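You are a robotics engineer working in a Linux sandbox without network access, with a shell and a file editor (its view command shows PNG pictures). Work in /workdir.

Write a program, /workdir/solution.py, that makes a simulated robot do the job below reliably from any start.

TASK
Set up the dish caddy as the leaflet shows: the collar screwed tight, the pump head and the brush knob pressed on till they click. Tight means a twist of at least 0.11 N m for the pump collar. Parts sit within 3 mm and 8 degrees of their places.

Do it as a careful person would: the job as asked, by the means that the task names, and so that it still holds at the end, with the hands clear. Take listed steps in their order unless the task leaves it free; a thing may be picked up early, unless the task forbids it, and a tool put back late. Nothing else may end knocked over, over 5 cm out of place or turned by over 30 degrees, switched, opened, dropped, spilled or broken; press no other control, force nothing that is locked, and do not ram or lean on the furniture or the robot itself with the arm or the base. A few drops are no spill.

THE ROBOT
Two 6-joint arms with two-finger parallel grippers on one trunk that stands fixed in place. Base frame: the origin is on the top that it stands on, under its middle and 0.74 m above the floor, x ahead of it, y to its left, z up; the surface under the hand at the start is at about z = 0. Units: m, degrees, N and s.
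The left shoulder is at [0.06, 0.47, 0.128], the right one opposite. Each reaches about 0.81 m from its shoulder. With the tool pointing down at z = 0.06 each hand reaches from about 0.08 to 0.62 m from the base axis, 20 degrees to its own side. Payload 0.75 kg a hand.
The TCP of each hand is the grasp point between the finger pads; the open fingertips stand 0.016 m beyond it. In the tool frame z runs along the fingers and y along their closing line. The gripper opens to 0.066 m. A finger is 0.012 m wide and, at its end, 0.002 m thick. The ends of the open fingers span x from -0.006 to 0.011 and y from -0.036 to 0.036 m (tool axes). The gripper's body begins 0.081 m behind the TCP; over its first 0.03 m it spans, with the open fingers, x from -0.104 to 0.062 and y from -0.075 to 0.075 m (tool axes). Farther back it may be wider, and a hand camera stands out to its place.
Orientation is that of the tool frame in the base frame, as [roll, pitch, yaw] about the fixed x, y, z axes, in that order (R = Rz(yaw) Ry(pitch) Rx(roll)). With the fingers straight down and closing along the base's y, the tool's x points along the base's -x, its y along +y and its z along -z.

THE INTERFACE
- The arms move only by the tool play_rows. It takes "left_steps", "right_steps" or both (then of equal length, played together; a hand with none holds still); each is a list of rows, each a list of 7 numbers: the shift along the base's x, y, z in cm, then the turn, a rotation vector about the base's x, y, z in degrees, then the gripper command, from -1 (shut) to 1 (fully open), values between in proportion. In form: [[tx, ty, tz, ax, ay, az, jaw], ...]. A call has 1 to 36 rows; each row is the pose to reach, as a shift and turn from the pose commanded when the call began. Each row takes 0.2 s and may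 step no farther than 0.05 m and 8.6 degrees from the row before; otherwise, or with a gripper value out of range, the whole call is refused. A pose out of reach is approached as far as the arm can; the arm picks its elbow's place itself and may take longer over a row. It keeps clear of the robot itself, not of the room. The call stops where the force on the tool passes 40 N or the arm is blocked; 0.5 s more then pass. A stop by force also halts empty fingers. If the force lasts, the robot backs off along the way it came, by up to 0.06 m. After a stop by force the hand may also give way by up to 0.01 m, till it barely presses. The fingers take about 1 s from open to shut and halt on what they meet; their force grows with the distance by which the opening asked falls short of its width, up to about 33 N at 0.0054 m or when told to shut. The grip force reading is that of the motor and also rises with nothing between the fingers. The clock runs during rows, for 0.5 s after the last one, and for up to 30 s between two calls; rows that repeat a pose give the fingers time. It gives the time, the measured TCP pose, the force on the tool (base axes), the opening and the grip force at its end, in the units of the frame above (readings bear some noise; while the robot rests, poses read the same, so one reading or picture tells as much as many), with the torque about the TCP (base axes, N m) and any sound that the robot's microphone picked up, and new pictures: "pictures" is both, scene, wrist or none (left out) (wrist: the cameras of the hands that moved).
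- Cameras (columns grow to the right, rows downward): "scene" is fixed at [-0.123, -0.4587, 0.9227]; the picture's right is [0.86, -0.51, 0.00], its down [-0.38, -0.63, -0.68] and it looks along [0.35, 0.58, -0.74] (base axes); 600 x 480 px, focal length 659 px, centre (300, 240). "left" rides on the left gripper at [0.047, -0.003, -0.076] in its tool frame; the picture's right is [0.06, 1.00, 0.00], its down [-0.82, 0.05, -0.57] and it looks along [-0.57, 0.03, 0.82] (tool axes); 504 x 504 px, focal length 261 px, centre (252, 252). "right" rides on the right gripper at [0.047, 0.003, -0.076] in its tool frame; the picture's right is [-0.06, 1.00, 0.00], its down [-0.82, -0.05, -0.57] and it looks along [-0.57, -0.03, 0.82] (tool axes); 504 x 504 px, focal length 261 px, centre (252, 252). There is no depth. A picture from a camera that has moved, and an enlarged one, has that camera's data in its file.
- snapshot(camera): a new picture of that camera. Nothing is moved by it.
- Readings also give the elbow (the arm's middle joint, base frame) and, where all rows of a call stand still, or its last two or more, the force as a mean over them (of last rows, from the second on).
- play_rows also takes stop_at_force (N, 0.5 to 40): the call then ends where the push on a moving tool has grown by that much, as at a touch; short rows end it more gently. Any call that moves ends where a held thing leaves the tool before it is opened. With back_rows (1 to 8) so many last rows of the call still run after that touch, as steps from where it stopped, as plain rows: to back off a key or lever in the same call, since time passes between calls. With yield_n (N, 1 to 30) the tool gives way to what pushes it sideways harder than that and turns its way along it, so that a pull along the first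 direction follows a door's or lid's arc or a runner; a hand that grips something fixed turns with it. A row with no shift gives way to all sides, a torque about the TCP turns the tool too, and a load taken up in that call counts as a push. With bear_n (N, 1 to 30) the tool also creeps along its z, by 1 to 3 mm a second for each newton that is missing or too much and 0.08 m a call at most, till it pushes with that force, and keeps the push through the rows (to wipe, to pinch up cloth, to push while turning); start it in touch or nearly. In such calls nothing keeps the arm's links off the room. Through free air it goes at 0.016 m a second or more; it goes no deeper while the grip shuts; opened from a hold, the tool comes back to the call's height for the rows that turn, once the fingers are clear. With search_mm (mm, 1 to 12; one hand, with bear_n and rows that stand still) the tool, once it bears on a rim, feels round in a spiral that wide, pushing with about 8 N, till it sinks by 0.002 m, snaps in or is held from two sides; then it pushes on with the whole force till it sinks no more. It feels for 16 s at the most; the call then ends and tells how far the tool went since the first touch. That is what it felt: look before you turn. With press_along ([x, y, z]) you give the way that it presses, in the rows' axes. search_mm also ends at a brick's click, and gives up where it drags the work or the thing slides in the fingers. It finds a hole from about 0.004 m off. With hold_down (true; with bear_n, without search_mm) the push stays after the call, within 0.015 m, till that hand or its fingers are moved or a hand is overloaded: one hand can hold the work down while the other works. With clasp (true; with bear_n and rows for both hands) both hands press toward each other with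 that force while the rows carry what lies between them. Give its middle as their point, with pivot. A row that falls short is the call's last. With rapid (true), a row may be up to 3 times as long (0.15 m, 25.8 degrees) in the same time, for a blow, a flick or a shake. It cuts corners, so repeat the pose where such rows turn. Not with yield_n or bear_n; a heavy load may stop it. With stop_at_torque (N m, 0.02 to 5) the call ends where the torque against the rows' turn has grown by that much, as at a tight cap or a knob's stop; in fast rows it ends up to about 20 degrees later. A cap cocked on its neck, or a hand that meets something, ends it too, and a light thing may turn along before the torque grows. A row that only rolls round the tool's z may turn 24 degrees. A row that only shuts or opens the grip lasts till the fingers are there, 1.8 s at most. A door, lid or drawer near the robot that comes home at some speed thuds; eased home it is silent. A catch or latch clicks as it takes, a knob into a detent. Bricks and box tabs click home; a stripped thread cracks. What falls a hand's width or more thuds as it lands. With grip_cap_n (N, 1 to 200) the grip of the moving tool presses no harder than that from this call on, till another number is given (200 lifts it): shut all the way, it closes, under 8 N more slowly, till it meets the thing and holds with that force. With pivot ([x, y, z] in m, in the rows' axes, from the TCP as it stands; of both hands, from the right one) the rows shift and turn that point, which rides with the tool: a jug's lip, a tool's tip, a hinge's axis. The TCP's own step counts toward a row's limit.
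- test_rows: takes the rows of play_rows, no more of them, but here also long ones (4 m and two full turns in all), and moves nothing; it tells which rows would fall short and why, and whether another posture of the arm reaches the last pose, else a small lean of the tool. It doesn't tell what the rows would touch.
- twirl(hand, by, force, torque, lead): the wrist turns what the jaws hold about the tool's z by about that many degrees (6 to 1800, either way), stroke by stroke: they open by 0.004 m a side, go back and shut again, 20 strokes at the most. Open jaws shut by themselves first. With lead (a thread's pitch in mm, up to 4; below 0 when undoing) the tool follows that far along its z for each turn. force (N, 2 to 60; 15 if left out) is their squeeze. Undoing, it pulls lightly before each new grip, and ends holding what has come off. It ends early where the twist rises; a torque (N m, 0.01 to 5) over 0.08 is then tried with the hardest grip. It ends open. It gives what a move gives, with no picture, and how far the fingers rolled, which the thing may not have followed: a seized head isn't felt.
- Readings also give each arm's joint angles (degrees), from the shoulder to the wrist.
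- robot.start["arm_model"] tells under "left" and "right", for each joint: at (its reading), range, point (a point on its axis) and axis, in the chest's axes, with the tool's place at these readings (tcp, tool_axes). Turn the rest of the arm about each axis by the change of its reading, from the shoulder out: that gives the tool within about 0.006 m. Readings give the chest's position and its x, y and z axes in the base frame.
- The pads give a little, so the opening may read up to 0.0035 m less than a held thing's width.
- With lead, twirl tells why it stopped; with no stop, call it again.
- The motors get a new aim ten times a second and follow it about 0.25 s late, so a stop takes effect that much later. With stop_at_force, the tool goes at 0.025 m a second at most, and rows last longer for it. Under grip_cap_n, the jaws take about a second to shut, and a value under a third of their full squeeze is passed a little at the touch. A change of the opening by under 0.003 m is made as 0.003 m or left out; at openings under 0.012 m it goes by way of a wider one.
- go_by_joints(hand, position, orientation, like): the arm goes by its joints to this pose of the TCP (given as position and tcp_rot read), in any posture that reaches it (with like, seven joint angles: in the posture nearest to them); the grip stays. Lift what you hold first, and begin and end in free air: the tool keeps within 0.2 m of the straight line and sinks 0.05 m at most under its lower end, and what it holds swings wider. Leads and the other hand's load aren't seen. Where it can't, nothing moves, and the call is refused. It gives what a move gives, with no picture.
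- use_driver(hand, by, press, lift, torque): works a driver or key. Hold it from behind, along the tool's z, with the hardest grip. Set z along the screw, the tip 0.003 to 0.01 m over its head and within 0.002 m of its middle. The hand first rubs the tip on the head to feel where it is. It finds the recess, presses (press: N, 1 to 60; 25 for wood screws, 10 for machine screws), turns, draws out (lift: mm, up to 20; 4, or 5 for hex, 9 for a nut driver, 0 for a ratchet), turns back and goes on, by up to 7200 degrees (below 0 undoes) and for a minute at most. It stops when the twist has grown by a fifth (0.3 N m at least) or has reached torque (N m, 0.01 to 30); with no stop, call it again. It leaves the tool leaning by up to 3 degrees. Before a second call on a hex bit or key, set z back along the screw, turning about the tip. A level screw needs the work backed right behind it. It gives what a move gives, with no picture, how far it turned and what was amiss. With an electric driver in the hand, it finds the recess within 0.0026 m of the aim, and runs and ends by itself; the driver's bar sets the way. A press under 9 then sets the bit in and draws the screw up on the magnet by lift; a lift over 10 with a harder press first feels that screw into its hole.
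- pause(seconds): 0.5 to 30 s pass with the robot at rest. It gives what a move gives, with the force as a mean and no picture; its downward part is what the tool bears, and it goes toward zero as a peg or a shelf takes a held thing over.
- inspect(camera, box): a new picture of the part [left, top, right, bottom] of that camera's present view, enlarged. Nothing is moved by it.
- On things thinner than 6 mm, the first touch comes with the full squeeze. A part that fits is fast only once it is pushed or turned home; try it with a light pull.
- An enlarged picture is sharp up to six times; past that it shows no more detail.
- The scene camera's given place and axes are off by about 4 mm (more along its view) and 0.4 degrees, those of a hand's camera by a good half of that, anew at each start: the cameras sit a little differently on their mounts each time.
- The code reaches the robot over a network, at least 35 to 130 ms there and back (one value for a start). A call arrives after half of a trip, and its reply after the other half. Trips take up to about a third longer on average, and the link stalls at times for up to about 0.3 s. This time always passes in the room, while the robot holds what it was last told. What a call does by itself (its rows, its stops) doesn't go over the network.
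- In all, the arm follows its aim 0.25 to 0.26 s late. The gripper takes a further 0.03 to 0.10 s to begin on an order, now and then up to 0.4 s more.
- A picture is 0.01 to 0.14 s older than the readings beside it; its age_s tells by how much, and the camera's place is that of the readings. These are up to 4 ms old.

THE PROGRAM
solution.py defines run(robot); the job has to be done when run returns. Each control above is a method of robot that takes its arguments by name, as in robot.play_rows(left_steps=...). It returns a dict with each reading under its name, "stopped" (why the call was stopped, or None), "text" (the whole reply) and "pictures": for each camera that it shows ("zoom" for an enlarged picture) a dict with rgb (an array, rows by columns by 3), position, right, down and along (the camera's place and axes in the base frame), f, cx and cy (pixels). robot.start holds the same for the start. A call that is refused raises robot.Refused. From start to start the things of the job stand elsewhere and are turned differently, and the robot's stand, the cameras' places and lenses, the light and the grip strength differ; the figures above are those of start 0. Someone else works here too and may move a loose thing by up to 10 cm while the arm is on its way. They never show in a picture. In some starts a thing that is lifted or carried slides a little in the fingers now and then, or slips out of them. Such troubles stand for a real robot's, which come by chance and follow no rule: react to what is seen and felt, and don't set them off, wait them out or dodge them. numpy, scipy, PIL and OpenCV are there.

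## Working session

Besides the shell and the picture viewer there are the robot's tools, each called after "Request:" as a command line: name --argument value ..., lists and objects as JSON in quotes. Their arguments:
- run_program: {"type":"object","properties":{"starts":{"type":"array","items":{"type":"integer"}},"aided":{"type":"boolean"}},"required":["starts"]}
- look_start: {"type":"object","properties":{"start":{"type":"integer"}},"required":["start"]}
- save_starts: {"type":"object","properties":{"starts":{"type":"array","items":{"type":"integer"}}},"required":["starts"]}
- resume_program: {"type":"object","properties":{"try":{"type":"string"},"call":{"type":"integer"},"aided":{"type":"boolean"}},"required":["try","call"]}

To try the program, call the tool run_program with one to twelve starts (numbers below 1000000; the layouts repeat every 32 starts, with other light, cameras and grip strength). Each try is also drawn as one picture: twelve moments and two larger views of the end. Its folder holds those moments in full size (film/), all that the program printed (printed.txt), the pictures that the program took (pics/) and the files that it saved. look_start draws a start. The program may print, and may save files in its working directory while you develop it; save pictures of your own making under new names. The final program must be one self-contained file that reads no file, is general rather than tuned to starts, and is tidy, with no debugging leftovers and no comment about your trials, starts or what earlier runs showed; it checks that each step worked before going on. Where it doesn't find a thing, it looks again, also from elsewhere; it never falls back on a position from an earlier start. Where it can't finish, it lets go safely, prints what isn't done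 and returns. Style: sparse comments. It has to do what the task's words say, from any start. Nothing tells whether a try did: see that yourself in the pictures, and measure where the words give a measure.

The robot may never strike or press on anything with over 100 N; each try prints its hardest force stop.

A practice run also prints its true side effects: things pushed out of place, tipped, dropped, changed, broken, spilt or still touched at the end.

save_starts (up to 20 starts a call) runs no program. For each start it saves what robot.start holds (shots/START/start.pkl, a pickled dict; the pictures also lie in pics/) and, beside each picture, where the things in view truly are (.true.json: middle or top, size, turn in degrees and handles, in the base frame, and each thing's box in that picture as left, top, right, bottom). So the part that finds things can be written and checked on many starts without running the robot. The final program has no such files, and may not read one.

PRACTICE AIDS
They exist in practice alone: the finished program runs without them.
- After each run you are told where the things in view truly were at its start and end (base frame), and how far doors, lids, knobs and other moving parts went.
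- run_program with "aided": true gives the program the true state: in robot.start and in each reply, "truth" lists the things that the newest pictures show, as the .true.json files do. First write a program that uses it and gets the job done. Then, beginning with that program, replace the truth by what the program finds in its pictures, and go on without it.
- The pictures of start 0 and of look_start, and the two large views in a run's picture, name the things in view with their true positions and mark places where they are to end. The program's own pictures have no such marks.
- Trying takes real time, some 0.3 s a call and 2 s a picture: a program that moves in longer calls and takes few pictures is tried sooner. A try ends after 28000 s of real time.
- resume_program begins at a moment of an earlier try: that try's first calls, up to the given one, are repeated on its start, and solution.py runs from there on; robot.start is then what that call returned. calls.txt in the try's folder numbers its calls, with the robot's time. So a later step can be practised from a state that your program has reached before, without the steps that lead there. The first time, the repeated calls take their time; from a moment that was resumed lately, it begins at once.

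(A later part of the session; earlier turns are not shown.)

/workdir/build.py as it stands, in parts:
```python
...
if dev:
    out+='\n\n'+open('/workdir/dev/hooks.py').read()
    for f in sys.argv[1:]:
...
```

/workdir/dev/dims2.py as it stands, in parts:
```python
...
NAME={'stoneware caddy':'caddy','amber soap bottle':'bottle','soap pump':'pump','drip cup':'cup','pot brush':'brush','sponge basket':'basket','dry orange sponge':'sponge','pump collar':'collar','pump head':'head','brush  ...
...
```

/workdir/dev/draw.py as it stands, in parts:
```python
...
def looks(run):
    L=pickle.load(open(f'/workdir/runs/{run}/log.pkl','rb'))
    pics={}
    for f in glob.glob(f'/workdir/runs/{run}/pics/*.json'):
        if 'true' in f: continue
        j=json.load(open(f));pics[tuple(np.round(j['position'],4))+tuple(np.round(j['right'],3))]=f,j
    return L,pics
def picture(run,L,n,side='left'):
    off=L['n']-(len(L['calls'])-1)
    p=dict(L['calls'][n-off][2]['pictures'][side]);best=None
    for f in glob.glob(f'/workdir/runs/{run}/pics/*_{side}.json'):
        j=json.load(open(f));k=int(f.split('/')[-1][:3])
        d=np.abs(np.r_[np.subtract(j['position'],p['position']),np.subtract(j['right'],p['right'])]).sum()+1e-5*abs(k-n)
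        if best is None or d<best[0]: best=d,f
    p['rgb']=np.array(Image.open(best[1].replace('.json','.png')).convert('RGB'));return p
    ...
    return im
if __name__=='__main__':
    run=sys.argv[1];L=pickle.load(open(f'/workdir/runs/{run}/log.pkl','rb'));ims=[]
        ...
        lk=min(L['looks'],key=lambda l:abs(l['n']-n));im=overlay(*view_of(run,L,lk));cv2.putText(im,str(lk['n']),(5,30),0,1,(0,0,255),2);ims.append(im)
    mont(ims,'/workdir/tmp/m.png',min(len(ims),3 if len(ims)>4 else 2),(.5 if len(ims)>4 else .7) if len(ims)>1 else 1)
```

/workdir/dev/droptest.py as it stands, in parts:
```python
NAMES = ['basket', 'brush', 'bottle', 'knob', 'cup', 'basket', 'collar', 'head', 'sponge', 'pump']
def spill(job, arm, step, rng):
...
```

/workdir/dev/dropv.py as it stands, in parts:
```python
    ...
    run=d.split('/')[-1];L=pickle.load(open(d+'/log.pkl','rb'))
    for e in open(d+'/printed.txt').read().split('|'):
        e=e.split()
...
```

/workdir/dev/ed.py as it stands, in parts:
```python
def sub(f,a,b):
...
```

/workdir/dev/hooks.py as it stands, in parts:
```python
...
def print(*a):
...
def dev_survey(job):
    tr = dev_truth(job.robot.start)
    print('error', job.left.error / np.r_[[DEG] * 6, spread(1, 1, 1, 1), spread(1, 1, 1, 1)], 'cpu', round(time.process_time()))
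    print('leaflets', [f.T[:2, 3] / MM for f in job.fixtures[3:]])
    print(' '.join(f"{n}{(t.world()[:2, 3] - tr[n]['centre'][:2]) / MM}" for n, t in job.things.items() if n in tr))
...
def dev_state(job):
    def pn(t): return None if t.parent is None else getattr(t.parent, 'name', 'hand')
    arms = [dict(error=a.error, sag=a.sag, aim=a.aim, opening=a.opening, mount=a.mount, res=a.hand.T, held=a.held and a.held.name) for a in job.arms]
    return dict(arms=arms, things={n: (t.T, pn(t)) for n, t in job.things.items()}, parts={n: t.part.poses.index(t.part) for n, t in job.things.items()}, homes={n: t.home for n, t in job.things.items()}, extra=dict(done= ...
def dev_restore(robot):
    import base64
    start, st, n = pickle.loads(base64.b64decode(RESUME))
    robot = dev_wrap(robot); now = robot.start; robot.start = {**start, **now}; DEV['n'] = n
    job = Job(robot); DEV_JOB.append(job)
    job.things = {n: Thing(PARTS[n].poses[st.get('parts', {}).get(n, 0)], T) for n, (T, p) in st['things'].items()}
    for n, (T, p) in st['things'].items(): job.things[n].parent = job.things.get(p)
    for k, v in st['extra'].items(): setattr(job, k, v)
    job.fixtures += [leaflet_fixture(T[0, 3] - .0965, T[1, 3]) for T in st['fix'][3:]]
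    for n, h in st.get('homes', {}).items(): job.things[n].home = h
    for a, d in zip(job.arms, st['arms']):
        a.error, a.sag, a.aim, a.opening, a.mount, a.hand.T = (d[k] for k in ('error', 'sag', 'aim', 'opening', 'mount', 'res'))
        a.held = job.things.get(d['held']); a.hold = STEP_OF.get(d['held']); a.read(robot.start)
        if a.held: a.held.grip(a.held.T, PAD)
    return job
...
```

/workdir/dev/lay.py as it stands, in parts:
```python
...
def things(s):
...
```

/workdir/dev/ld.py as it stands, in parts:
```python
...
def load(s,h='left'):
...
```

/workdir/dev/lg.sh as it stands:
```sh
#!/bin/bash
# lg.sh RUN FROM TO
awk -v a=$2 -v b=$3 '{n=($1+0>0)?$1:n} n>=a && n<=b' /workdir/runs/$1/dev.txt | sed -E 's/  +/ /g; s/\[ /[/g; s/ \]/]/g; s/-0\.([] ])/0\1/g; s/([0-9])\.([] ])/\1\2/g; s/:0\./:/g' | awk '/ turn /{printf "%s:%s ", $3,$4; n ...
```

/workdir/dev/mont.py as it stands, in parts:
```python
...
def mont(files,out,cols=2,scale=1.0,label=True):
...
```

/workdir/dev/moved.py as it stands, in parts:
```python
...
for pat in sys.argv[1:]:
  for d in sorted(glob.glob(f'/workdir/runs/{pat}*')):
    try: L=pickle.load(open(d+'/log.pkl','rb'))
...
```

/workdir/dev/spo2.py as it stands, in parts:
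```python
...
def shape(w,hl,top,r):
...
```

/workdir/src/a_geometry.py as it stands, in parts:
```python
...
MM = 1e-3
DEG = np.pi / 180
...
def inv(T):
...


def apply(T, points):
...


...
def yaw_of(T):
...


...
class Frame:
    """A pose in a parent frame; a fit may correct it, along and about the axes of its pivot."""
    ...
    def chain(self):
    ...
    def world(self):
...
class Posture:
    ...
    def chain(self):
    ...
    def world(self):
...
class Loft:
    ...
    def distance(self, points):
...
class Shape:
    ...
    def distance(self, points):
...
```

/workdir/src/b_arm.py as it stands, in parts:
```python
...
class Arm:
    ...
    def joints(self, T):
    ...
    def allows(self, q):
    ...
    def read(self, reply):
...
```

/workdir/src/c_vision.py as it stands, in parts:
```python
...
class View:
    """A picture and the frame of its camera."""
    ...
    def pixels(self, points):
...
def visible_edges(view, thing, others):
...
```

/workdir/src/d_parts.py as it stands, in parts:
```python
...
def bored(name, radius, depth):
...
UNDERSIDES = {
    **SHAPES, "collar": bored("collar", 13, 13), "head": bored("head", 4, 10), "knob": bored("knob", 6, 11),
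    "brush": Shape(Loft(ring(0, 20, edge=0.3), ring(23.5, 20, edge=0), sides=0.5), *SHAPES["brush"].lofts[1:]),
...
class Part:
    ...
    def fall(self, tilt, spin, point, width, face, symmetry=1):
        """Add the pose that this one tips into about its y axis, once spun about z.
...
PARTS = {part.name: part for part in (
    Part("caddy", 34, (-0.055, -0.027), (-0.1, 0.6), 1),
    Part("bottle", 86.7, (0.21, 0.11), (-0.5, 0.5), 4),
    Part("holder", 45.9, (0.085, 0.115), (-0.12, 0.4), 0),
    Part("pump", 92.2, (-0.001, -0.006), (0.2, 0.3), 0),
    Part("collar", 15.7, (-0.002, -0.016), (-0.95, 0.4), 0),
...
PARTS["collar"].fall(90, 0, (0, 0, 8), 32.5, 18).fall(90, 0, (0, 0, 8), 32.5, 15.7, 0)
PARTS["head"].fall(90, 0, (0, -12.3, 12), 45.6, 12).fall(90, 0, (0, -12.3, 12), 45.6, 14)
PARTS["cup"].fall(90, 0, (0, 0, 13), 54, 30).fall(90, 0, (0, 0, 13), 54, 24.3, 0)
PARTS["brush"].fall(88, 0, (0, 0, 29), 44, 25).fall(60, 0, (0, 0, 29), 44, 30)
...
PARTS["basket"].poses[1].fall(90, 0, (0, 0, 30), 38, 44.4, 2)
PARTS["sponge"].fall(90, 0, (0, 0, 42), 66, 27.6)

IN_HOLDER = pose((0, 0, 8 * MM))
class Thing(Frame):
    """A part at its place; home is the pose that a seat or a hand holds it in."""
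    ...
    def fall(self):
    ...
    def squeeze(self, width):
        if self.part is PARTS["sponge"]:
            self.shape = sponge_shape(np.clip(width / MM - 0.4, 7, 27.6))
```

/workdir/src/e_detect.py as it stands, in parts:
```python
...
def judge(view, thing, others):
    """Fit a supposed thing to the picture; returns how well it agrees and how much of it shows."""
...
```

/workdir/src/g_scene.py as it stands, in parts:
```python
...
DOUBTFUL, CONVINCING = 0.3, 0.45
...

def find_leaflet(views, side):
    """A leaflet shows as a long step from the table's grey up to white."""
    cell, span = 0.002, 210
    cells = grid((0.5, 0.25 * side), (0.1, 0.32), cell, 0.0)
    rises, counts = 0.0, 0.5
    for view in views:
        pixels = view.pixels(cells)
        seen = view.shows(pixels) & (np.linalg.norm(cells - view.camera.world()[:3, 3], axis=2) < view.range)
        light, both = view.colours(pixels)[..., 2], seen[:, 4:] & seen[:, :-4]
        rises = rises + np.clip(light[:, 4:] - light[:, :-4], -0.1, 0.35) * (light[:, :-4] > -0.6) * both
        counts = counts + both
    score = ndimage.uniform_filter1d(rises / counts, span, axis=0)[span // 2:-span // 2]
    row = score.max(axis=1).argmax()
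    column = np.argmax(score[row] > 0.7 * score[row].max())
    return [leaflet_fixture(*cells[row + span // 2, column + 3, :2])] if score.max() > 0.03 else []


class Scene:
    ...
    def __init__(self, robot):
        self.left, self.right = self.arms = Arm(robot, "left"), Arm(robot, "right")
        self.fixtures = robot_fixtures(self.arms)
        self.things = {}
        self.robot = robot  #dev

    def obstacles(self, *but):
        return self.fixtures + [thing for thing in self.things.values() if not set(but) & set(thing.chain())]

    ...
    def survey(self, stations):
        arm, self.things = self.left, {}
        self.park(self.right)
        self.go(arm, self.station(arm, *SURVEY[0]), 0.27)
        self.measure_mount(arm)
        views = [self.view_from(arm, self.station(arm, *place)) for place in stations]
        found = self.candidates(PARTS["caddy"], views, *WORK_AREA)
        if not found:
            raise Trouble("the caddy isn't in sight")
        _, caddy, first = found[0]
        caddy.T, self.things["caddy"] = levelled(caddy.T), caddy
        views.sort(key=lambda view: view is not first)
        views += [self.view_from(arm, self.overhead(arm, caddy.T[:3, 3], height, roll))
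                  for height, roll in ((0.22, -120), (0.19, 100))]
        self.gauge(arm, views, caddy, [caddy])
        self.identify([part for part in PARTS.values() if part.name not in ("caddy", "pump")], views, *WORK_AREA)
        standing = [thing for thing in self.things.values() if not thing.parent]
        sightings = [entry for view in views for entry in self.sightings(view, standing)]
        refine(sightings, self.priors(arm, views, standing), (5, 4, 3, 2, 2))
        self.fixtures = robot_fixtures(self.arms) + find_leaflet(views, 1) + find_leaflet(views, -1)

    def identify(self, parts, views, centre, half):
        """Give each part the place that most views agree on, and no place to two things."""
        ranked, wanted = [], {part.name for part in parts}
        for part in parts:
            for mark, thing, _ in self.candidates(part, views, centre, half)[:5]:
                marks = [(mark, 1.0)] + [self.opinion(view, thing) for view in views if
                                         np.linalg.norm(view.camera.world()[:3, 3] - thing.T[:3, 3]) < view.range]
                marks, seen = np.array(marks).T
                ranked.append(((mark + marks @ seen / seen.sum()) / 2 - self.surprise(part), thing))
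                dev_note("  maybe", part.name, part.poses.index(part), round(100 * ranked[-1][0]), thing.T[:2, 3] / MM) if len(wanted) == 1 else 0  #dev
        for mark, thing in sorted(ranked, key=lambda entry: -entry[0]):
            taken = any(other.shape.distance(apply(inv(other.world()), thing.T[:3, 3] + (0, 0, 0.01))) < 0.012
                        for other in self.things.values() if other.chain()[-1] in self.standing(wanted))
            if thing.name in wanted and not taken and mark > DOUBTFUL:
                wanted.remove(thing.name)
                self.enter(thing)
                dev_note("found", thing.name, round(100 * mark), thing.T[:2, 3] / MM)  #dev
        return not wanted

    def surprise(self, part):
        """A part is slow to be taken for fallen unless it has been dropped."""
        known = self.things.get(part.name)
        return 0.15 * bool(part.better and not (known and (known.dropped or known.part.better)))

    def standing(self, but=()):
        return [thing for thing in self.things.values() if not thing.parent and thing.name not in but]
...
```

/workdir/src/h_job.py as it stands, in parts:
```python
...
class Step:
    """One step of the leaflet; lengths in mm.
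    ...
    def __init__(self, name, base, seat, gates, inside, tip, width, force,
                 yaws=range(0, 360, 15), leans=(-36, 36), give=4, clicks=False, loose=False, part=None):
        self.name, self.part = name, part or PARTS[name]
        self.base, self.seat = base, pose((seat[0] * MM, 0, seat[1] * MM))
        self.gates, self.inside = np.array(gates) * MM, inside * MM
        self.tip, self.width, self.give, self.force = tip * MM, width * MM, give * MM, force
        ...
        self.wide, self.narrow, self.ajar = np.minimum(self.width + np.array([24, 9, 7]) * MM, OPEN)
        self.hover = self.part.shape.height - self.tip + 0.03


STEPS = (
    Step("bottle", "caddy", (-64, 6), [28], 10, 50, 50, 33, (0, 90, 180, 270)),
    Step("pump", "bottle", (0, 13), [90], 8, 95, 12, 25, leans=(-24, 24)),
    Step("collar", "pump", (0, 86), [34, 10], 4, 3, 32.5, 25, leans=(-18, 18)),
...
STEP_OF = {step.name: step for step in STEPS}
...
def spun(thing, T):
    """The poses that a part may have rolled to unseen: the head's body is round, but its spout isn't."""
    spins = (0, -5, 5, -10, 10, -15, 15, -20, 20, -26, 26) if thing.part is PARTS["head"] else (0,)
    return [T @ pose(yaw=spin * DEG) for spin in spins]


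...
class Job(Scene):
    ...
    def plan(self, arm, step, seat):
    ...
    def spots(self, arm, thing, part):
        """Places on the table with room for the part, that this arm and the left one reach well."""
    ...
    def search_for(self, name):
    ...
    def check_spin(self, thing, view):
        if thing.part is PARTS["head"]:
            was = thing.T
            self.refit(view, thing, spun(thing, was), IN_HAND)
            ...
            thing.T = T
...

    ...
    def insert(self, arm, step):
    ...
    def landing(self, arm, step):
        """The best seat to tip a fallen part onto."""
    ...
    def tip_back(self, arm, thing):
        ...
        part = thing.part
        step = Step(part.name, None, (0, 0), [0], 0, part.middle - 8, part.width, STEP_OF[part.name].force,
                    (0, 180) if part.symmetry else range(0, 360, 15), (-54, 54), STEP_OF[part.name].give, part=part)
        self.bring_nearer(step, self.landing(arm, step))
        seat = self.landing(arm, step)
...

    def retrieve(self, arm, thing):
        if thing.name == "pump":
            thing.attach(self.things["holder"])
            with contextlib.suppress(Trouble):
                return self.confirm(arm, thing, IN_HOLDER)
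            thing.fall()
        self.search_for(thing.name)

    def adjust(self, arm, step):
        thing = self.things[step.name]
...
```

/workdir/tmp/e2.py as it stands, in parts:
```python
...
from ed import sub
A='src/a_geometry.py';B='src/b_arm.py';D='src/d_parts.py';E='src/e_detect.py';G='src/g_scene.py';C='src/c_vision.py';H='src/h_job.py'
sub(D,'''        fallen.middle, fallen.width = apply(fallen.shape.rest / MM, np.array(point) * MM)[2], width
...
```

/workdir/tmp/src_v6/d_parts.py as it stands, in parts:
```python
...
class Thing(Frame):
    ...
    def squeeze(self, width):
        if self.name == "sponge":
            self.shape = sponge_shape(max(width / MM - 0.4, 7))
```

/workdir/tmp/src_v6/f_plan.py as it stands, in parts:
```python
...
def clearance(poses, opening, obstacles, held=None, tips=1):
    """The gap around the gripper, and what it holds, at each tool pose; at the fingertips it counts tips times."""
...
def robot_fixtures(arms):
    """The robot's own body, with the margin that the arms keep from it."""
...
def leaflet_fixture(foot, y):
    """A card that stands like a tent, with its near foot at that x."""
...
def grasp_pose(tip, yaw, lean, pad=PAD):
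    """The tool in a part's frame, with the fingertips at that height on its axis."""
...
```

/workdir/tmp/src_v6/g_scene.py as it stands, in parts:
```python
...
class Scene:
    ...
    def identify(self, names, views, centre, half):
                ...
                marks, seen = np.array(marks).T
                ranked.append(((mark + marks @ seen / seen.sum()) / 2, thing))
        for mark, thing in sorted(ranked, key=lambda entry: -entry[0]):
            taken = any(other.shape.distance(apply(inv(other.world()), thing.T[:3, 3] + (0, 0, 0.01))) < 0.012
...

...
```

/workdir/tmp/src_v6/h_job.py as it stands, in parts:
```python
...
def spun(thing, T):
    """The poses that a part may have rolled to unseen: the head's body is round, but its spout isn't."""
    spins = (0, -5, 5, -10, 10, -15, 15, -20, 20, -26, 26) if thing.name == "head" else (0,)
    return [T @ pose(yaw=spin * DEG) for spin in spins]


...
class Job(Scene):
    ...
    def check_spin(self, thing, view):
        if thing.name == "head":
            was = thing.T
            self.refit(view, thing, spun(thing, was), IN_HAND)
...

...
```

```bash
cd /workdir && cat > tmp/e3.py <<'EOF'
import sys;sys.path.insert(0,'/workdir/dev')
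from ed import sub
H='src/h_job.py'
sub(H,'''        step = Step(part.name, None, (0, 0), [0], 0, part.middle - 8, part.width, STEP_OF[part.name].force,
                    (0, 180) if part.symmetry else range(0, 360, 15), (-54, 54), STEP_OF[part.name].give, part=part)
''','''        step = STEP_OF[part.name].for_fallen(part)
''')
sub(H,'''        self.hover = self.part.shape.height - self.tip + 0.03
''','''        self.hover = self.part.shape.height - self.tip + 0.03

    def for_fallen(self, part):
        return Step(self.name, None, (0, 0), [], 0, part.middle - 8, part.width, self.force,
                    (0, 180) if part.symmetry else range(0, 360, 15), (-54, 54), self.give / MM, part=part)
''')
EOF
python3 tmp/e3.py; grep -h -E "maybe|found" runs/026_start*/dev.txt | awk '{k=$1" "$3} $2=="maybe"{ if(!((k" "$4) in b) || $5>b[k" "$4]) b[k" "$4]=$5 } $2=="found" && (k" 0") in b || $2=="found" && (k" 1") in b {print k, b[k" 0"], b[k" 1"], b[k" 2"], b[k" 3"]}' | tr '\n' ';'; python3 build.py dev/droptest.py && python3 -c "import solution"
```

```text
57 brush 29 31 25 ;77 brush 30 31 26 ;97 brush 31 29 40 ;142 bottle 15 48  ;195 knob 74 29 46 ;217 cup 74 30 81 ;272 collar 43 32 60 ;321 head 74 44 48 ;343 sponge 34 54  ;45 brush 33 48 25 ;101 bottle 18 53  ;125 bottle  39  ;127 bottle  45  ;129 bottle  42  ;167 knob 30 36 31 ;175 knob 35 39 25 ;183 knob 35 37 26 ;191 knob 36 36 26 ;215 cup 75 28 82 ;265 collar 37 27 58 ;320 head 30 52 29 ;322 head  34  ;327 head 36 45 22 ;334 head 32 40 19 ;341 head 36 47 23 ;349 head 37 46 21 ;356 head 32 44 19 ;363 head 28 46 21 ;371 head 34 44 31 ;378 head 31 41 20 ;385 head 32 44 22 ;406 sponge 55 17  ;449 pump  50  ;
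```

Request:
run_program --starts '[2,106]' --aided true

```text
start 2: the program ran to its end; ended at 1184 s after 458 calls; force stops 0; side effects: none; picture: runs/027_start2/film.png
truly, at the start (base frame, m): stoneware caddy middle [0.377, 0.212, 0.017], turned -77.0 degrees; amber soap bottle middle [0.256, 0.088, 0.052], turned -86.0 degrees; soap pump middle [0.345, 0.384, 0.068], turned -107.0 degrees; drip cup middle [0.125, 0.257, 0.013], turned -50.0 degrees; pot brush middle [0.321, -0.021, 0.023], turned 126.0 degrees; sponge basket middle [0.177, 0.139, 0.023], turned -29.0 degrees; dry orange sponge middle [0.413, 0.041, 0.036], turned 137.0 degrees; pump collar middle [0.373, 0.499, 0.008], turned -93.0 degrees; pump head middle [0.275, 0.179, 0.009], turned 168.0 degrees; brush knob middle [0.34, 0.067, 0.014], turned 47.0 degrees; bean hopper middle [0.265, -0.115, 0.017], turned -90.0 degrees; knurled grind nut middle [0.35, -0.12, 0.005], turned -90.0 degrees; burr shaft middle [0.415, -0.13, 0.052], turned -90.0 degrees; mill case middle [0.365, -0.24, 0.037], turned -90.0 degrees; grounds drawer middle [0.245, -0.242, 0.018], turned 0.0 degrees; wooden pump holder middle [0.345, 0.384, 0.023], turned -107.0 degrees
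truly, at the end (base frame, m): stoneware caddy middle [0.377, 0.212, 0.017], turned -77.0 degrees; amber soap bottle middle [0.143, 0.017, 0.052], turned 9.0 degrees; drip cup middle [0.123, 0.238, 0.013], turned -87.0 degrees; pot brush middle [0.321, -0.021, 0.023], turned 126.0 degrees; sponge basket middle [0.223, 0.257, 0.023], turned 172.0 degrees; dry orange sponge middle [0.413, 0.041, 0.036], turned 137.0 degrees; pump collar middle [0.385, 0.476, 0.008], turned -93.0 degrees; pump head middle [0.265, 0.089, 0.009], turned -32.0 degrees; brush knob middle [0.11, 0.128, 0.014], turned -164.0 degrees; wooden pump holder middle [0.345, 0.385, 0.023], turned -107.0 degrees; dish caddy leaflet middle [0.566, 0.299, 0.133], turned -90.0 degrees; mill crank middle [0.255, -0.377, 0.019], turned -90.0 degrees; shaft bridge middle [0.325, -0.37, 0.008], turned -90.0 degrees; burr ring middle [0.405, -0.365, 0.012], turned -90.0 degrees; mill case middle [0.365, -0.24, 0.037], turned -90.0 degrees; grounds drawer middle [0.245, -0.242, 0.018], turned 0.0 degrees
basket t90z38 c38 v1> t0z23 | bottle t90z25 c87 v1> t0z52 | knob t0z14 c134 v0 t0z14 | cup t0z13 c154 v2>> t180z13 | basket t90z19 c247 v2 [274 the basket slipped out] v2>> t0z23 | collar nospill | head t90z9 c408 v1 [421 there is no way to grip it] v1 [422 there is no way to grip it] v1 [423 there is no way to grip it] t90z9 | pump t84z9 c442 v1 [454 there is no way to grip it] v1 [455 there is no way to grip it] v1 [456 there is no way to grip it] None |

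start 106: the program ran to its end; ended at 1432 s after 505 calls; force stops 0; side effects: caddy sponge is still touched; picture: runs/027_start106/film.png
truly, at the start (base frame, m): stoneware caddy middle [0.39, 0.177, 0.017], turned -107.0 degrees; amber soap bottle middle [0.369, 0.44, 0.052], turned -98.0 degrees; soap pump middle [0.319, 0.344, 0.068], turned -94.0 degrees; drip cup middle [0.226, 0.273, 0.013], turned -49.0 degrees; pot brush middle [0.154, 0.175, 0.023], turned -94.0 degrees; sponge basket middle [0.261, 0.148, 0.023], turned 153.0 degrees; dry orange sponge middle [0.222, 0.043, 0.036], turned 60.0 degrees; pump collar middle [0.234, 0.372, 0.008], turned 166.0 degrees; pump head middle [0.384, -0.037, 0.009], turned -94.0 degrees; brush knob middle [0.249, -0.034, 0.014], turned 172.0 degrees; burr ring middle [0.405, -0.365, 0.012], turned -90.0 degrees; shaft bridge middle [0.325, -0.37, 0.008], turned -90.0 degrees; mill crank middle [0.255, -0.377, 0.019], turned -90.0 degrees; mill case middle [0.365, -0.24, 0.037], turned -90.0 degrees; wooden pump holder middle [0.319, 0.344, 0.023], turned -94.0 degrees; coffee mill leaflet middle [0.614, -0.24, 0.133], turned -90.0 degrees
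truly, at the end (base frame, m): stoneware caddy middle [0.39, 0.177, 0.017], turned -107.0 degrees; amber soap bottle middle [0.404, 0.364, 0.052], turned -17.0 degrees; drip cup middle [0.307, 0.225, 0.013], turned 10.0 degrees; pot brush middle [0.339, 0.303, 0.022], turned 99.0 degrees; sponge basket middle [0.219, 0.299, 0.023], turned -141.0 degrees; dry orange sponge middle [0.129, 0.119, 0.31], turned 101.0 degrees; brush knob middle [0.147, 0.204, 0.014], turned 100.0 degrees; mill crank middle [0.255, -0.377, 0.019], turned -90.0 degrees; shaft bridge middle [0.325, -0.37, 0.008], turned -90.0 degrees; burr ring middle [0.405, -0.365, 0.012], turned -90.0 degrees; mill case middle [0.365, -0.24, 0.037], turned -90.0 degrees; grounds drawer middle [0.245, -0.242, 0.018], turned 0.0 degrees; bean hopper middle [0.265, -0.115, 0.017], turned -90.0 degrees; wooden pump holder middle [0.319, 0.344, 0.023], turned -94.0 degrees; coffee mill leaflet middle [0.614, -0.24, 0.133], turned -90.0 degrees; burr shaft middle [0.415, -0.13, 0.052], turned -90.0 degrees
basket t0z23 c38 v2 [52 it has been moved] v0 t0z23 | brush t89z22 c68 v2 [75 there is no way to grip it] v2 [76 there is no way to grip it] v2 [77 there is no way to grip it] t89z22 | bottle t90z25 c94 v1> t0z52 | knob t180z14 c142 v2> [183 it has been moved] v2 [192 it has been moved] v1> t0z14 | cup t0z13 c263 v2>> t180z13 | basket t0z23 c364 v0 t0z23 | collar t0z8 c387 v0 t0z8 | sponge t90z14 c412 v1> t180z60 | pump it doesn't show clearly |
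```

```bash
cd /workdir && cat > dev/variants.py <<'EOF'
"""offline: marks of every pose of a dropped part, from the two overhead views after each drop"""
import sys,re,time;sys.path.insert(0,'/workdir/dev')
from draw import *
import h_job,g_scene
from dims2 import NAME
def events(pats):
  for pat in pats:
    for d in sorted(glob.glob(f'/workdir/runs/{pat}*')):
        run=d.split('/')[-1];L=pickle.load(open(d+'/log.pkl','rb'))
        for name,t,c in re.findall(r'(\w+) (t\d+z\d+|None) c(\d+)',open(d+'/printed.txt').read()):
            c=int(c);st=L['states'][c];start=L['calls'][0][2]
            job=h_job.Job(type('R',(),dict(start=start)));arm=job.left;arm.error=st['arms'][0]['error'];arm.mount=st['arms'][0]['mount']
            job.things={n:Thing(PARTS[n].poses[min(st['parts'][n],len(PARTS[n].poses)-1)],T) for n,(T,p) in st['things'].items()}
            for n,(T,p) in st['things'].items(): job.things[n].parent=job.things.get(p)
            job.things[name].dropped=True;V=[]
            ns=[n for n in range(c+1,c+22) if 'left' in L['calls'][n][2].get('pictures',{})]
            for n in ns[3:5] if name=='pump' else ns[:2]:
                arm.read(L['calls'][n][2]);V.append(View(picture(run,L,n),Frame(arm.mount,Frame(arm.hand.world())),arm.width))
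            yield run,c,name,t,job,V
if __name__=='__main__':
    ims=[];only=[a for a in sys.argv[1:] if a in PARTS]
    for run,c,name,t,job,V in events([a for a in sys.argv[1:] if a not in PARTS]):
        if only and name not in only: continue
        notes=[];g_scene.dev_note=lambda *a:notes.append(a);t0=time.time()
        job.identify(PARTS[name].poses[name=='pump':],V,job.things[name].world()[:2,3],(.13,.13))
        best={}
        for a in notes:
            if 'maybe' in a[0]: best[a[2]]=max(best.get(a[2],-9),a[3])
        th=job.things[name];print(run[4:],c,name,t,best,'->',th.part.poses.index(th.part),round(time.time()-t0))
        for v in V:
            p=apply(th.world(),np.array([0,0,.015]));u=v.pixels(p);h=int(v.f*max(.04,th.shape.radius*1.2)/np.linalg.norm(v.camera.world()[:3,3]-p))*3
            big=cv2.resize(v.rgb,None,fx=3,fy=3,interpolation=cv2.INTER_CUBIC);judge(v,th,[])
            for q in v.pixels(apply(th.world(),visible_edges(v,th,[])[:,:3])): cv2.circle(big,tuple(np.round((q+.5)*3-.5).astype(int)),1,(255,0,0),-1)
            im=cv2.resize(cv2.getRectSubPix(big,(2*h,2*h),tuple(map(float,u*3))),(200,200),interpolation=cv2.INTER_AREA)
            cv2.putText(im,f"{run[9:]}:{c} {t} v{th.part.poses.index(th.part)}",(2,14),0,.45,(0,0,255),1);ims.append(im)
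    mont(ims,'/workdir/tmp/m.png',8,1)
EOF
cd dev && python3 variants.py 026 027
```

```text
start1 39 brush t147z22 {0: 26, 1: 25, 2: 23} -> 0 1
start1 137 bottle t90z25 {0: 15, 1: 48} -> 1 1
start1 190 knob t0z14 {0: 74, 1: 29, 2: 46} -> 0 0
start1 212 cup t0z13 {0: 74, 1: 30, 2: 81} -> 2 1
start1 266 collar t180z8 {0: 43, 1: 32, 2: 60} -> 2 0
start1 315 head t0z9 {0: 74, 1: 44, 2: 48} -> 0 1
start1 338 sponge t90z14 {0: 34, 1: 54} -> 1 1
start103 39 brush t89z22 {0: 33, 1: 48, 2: 25} -> 1 1
start103 95 bottle t90z25 {0: 18, 1: 53} -> 1 1
start103 148 knob t90z17 {0: 22, 1: 21, 2: 22} -> 0 0
start103 209 cup t0z13 {0: 75, 1: 28, 2: 82} -> 2 1
start103 259 collar t180z8 {0: 37, 1: 27, 2: 58} -> 2 0
start103 314 head None {0: 30, 1: 52, 2: 29} -> 1 2
start103 401 sponge None {0: 55, 1: 17} -> 0 1
start103 424 pump None {1: 39} -> 0 3
start106 38 basket t0z23 {0: 65, 1: 53, 2: 72, 3: 66} -> 2 2
start106 68 brush t89z22 {0: 32, 1: 29, 2: 35} -> 2 0
start106 94 bottle t90z25 {0: 19, 1: 52} -> 1 1
start106 142 knob t180z14 {0: 22, 1: 33, 2: 75} -> 2 0
start106 263 cup t0z13 {0: 77, 1: 29, 2: 79} -> 2 1
start106 364 basket t0z23 {0: 71, 1: 42, 2: 51, 3: 52} -> 0 2
start106 387 collar t0z8 {0: 60, 1: 21, 2: 22} -> 0 0
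start106 412 sponge t90z14 {0: 35, 1: 68} -> 1 1
start2 38 basket t90z38 {0: 19, 1: 58, 2: 31, 3: 24} -> 1 3
start2 87 bottle t90z25 {0: 17, 1: 41} -> 1 1
start2 134 knob t0z14 {0: 59, 1: 30, 2: 37} -> 0 0
start2 154 cup t0z13 {0: 70, 1: 34, 2: 76} -> 2 1
start2 247 basket t90z19 {0: 31, 1: 53, 2: 67, 3: 43} -> 2 2
start2 408 head t90z9 {0: 30, 1: 39, 2: 26} -> 1 2Traceback (most recent call last):
  File "/workdir/dev/variants.py", line 22, in <module>
    for run,c,name,t,job,V in events([a for a in sys.argv[1:] if a not in PARTS]):
                              ~~~~~~^^^^^^^^^^^^^^^^^^^^^^^^^^^^^^^^^^^^^^^^^^^^^
  File "/workdir/dev/variants.py", line 16, in events
    ns=[n for n in range(c+1,c+22) if 'left' in L['calls'][n][2].get('pictures',{})]
                                                ~~~~~~~~~~^^^
IndexError: list index out of range
```

View /workdir/tmp/m.png

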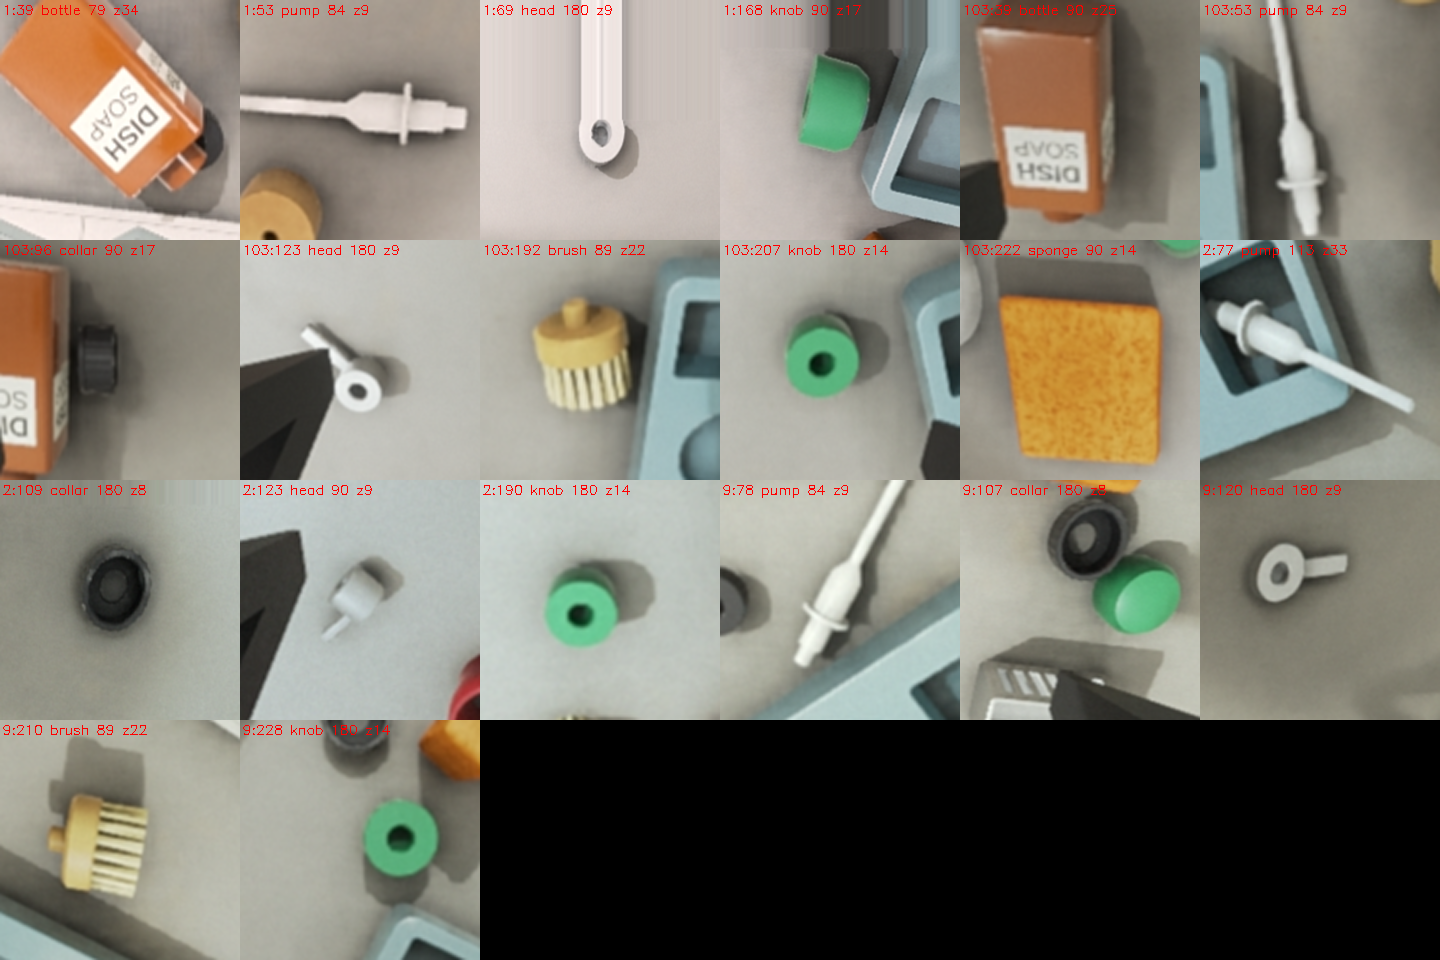

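```bash
cd /workdir/dev && sed -i 's/range(c+1,c+22)/range(c+1,min(c+22,len(L["calls"])))/' variants.py && python3 variants.py 026 027 brush bottle basket knob head pump collar >/dev/null
```

```text
(no output)
```

View /workdir/tmp/m.png

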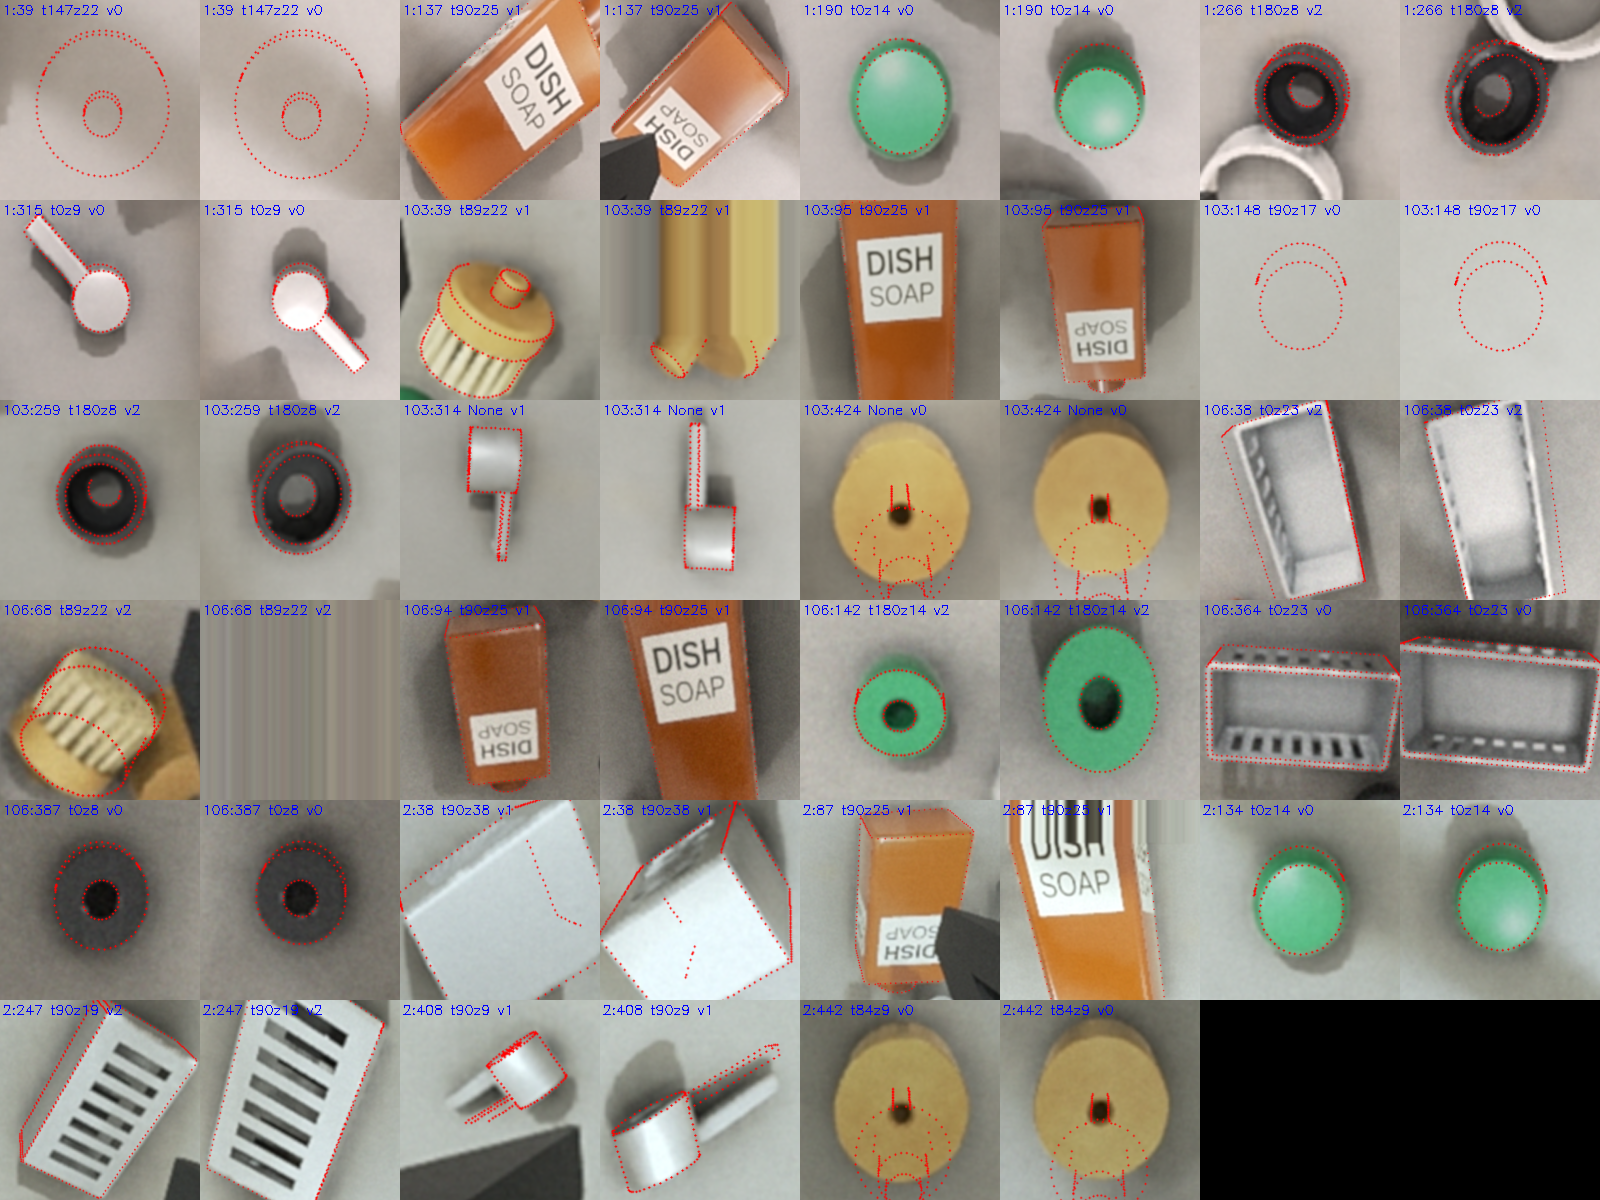

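```bash
cd /workdir && cat > tmp/e3.py <<'EOF'
import sys;sys.path.insert(0,'/workdir/dev')
from ed import sub
H='src/h_job.py';G='src/g_scene.py';D='src/d_parts.py'
sub(D,'''PARTS["head"].fall(90, 0, (0, -12.3, 12), 45.6, 12).fall(90, 0, (0, -12.3, 12), 45.6, 14)
''','')
sub(D,'''PARTS["sponge"].fall(90, 0, (0, 0, 42), 66, 27.6)
''','')
sub(D,'''"head": bored("head", 4, 10), ''','')
sub(D,"np.clip(width / MM - 0.4, 7, 27.6)","max(width / MM - 0.4, 7)")
sub(D,'''if self.part is PARTS["sponge"]:''','''if self.name == "sponge":''')
sub(H,'''if thing.part is PARTS["head"] else (0,)''','''if thing.name == "head" else (0,)''')
sub(H,'''        if thing.part is PARTS["head"]:
            was''','''        if thing.name == "head":
            was''')
sub(G,'''                ranked.append(((mark + marks @ seen / seen.sum()) / 2 - self.surprise(part), thing))
''','''                ranked.append(((mark + marks @ seen / seen.sum()) / 2, thing))
''')
sub(G,'''        for mark, thing in sorted(ranked, key=lambda entry: -entry[0]):
            taken''','''        for mark, thing in sorted(ranked, key=precedence):
            taken''')
sub(G,'''    def surprise(self, part):
        """A part is slow to be taken for fallen unless it has been dropped."""
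        known = self.things.get(part.name)
        return 0.15 * bool(part.better and not (known and (known.dropped or known.part.better)))

''','')
sub(G,'''def find_leaflet(''','''def precedence(entry):
    """Fallen poses show fewer edges and fit easily, so a good fit of a standing part goes first."""
    mark, thing = entry
    return -mark - (mark > CONVINCING + 0.05 and not thing.part.better)


def find_leaflet(''')
sub(H,'''            thing.fall()
        self.search_for(thing.name)
''','''            thing.fall()
        for _ in range(2):
            self.search_for(thing.name)
''')
sub(H,'''    def retrieve(self, arm, thing):
''','''    def retrieve(self, arm, thing):
        """Find a dropped part, then look again from right above it to tell how it lies."""
''')
EOF
python3 tmp/e3.py; cat > dev/state.py <<'EOF'
import sys,pickle;sys.path.insert(0,'/workdir/dev')
from draw import *
import h_job,g_scene
from h_job import *
h_job.dev_note=g_scene.dev_note=lambda *a:print(*a)
def load(run,c):
    L=pickle.load(open(f'/workdir/runs/{run}/log.pkl','rb'));st=L['states'][c];start=L['calls'][0][2]
    job=Job(type('R',(),dict(start=start)))
    for arm,d in zip(job.arms,st['arms']):
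        arm.error,arm.mount,arm.opening=d['error'],d['mount'],d['opening'];arm.read(L['calls'][c-(L['n']-len(L['calls'])+1)][2])
    job.things={n:Thing(PARTS[n].poses[min(st.get('parts',{}).get(n,0),len(PARTS[n].poses)-1)],T) for n,(T,p) in st['things'].items()}
    for n,(T,p) in st['things'].items(): job.things[n].parent=job.things.get(p) or (job.left.hand if p else None);job.things[n].home=st['homes'][n]
    job.fixtures+=[leaflet_fixture(T[0,3]-.0965,T[1,3]) for T in st['fix'][3:]]
    return job,L
EOF
cd dev; python3 - <<'EOF'
from state import *
job,L=load('027_start2',454);t=job.things['pump'];arm=job.left
print(t.T[:2,3],yaw_of(t.T)/DEG,{n:np.round(x.world()[:2,3]*1e3) for n,x in job.things.items()})
step=STEP_OF['pump'].for_fallen(t.part);seat=job.landing(arm,step);p=job.plan(arm,step,seat);print(p.cost,p.at_seat)
grasps=np.array([grasp_pose(step.tip,y,l) for y in step.yaws for l in step.leans]);P=t.T@grasps
print(np.round(clearance(P,step.narrow,job.obstacles(t))*1e3));print(arm.allows(arm.joints(P))*1);print(len(job.spots(arm,t,t.part)))
EOF
```

```text
[0.47 0.3 ] -92.5658589838034 {'caddy': array([374., 216.]), 'holder': array([341., 388.]), 'pump': array([466., 301.]), 'head': array([146.,  63.]), 'collar': array([381., 481.]), 'cup': array([120., 241.]), 'knob': array([108., 131.]), 'brush': array([319., -17.]), 'sponge': array([410.,  46.]), 'basket': array([220., 260.]), 'bottle': array([140.,  19.])}
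inf 0.20278671152742672
[-48. -44. -50. -48. -45. -43. -41. -40. -39. -40. -42. -44. -46. -48. -50. -53. -56. -52. -56. -55. -54. -52. -55. -52. -49. -47. -44. -42. -41. -39. -40. -41. -43. -45. -47. -49. -48. -47.]
[1 1 1 1 1 1 1 1 1 1 1 1 1 1 1 1 1 1 1 1 1 1 1 1 1 1 1 1 1 1 1 1 1 1 1 1 1 1]
0
```

```bash
cd /workdir/dev; python3 - <<'EOF'
from state import *
for run,c,e in (('027_start2',442,456),('026_start103',424,451)):
    job,L=load(run,e)
    print([ (t['centre'],t['yaw']) for t in L['calls'][c][2]['truth'] if t['name']=='soap pump'],[np.round(f.T[:2,3],3) for f in job.fixtures[3:]],job.things['pump'].T[:2,3])
EOF
sh lg.sh 027_start2 442 456 | grep -v look
```

```text
[([0.245, 0.619, 0.009], -41.0)] [array([0.56, 0.31]), array([ 0.62, -0.24])] [0.47 0.3 ]
[] [array([0.62, 0.21]), array([ 0.62, -0.14])] [0.53 0.12]
443 sits? pump 12 14 5 [0 0 0 0 0 0]
445 sits? pump 15 19 5 [0 0 0 0 0 0]
448 sits? pump 22 23 5 [0 0 0 0 0 0]
454 maybe pump 1 41 [466 301.2]
454 maybe pump 1 34 [467 394]
454 maybe pump 1 32 [468.1 327]
454 maybe pump 1 19 [456 296]
454 maybe pump 1 15 [455.8 387.3]
454 found pump 41 [466 301.2]
454 relay? inf inf
454 plan pump [inf 0 0 -54]
455 relay? inf inf
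455 plan pump [inf 0 0 -54]
456 relay? inf inf
456 plan pump [inf 0 0 -54]
cpu 168 calls 458 time 1183.8
```

```bash
cd /workdir && cat > tmp/e3.py <<'EOF'
import sys;sys.path.insert(0,'/workdir/dev')
from ed import sub
H='src/h_job.py';G='src/g_scene.py';D='src/d_parts.py';K='dev/hooks.py'
sub(G,'''        self.fixtures = robot_fixtures(self.arms)
        self.things = {}
''','''        self.body, self.leaflets, self.things = robot_fixtures(self.arms), [], {}
''')
sub(G,"return self.fixtures + [thing for thing in self.things.values() if not set(but) & set(thing.chain())]","things = [thing for thing in self.things.values() if not set(but) & set(thing.chain())]\n        return self.body + self.leaflets + things")
sub(G,"self.fixtures = robot_fixtures(self.arms) + find_leaflet(views, 1) + find_leaflet(views, -1)","self.leaflets = find_leaflet(views, 1) + find_leaflet(views, -1)")
sub(G,'''            taken = any(other.shape.distance(apply(inv(other.world()), thing.T[:3, 3] + (0, 0, 0.01))) < 0.012
                        for other in self.things.values() if other.chain()[-1] in self.standing(wanted))
''','''            taken = any(other.shape.distance(apply(inv(other.world()), thing.T[:3, 3] + (0, 0, 0.01))) < 0.012
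                        for other in self.standing(wanted) + self.leaflets)
''')
sub(K,"for f in job.fixtures[3:]])","for f in job.leaflets])")
sub(K,"fix=[f.T for f in job.fixtures])","fix=[f.T for f in job.body + job.leaflets])")
sub(K,"job.fixtures += [","job.leaflets = [")
sub('dev/state.py',"job.fixtures+=","job.leaflets=")
sub('dev/study.py',"job.fixtures+=","job.leaflets=")
sub('dev/droptest.py',"['basket', 'brush', 'bottle', 'knob', 'cup', 'basket', 'collar', 'head', 'sponge', 'pump']","['brush', 'basket', 'cup', 'brush', 'basket', 'collar', 'knob', 'pump']")
EOF
python3 tmp/e3.py; grep -n "fixtures" src/*.py; python3 build.py dev/droptest.py && python3 -c "import solution"
```

```text
src/f_plan.py:73:def robot_fixtures(arms):
src/g_scene.py:49:        self.body, self.leaflets, self.things = robot_fixtures(self.arms), [], {}
```

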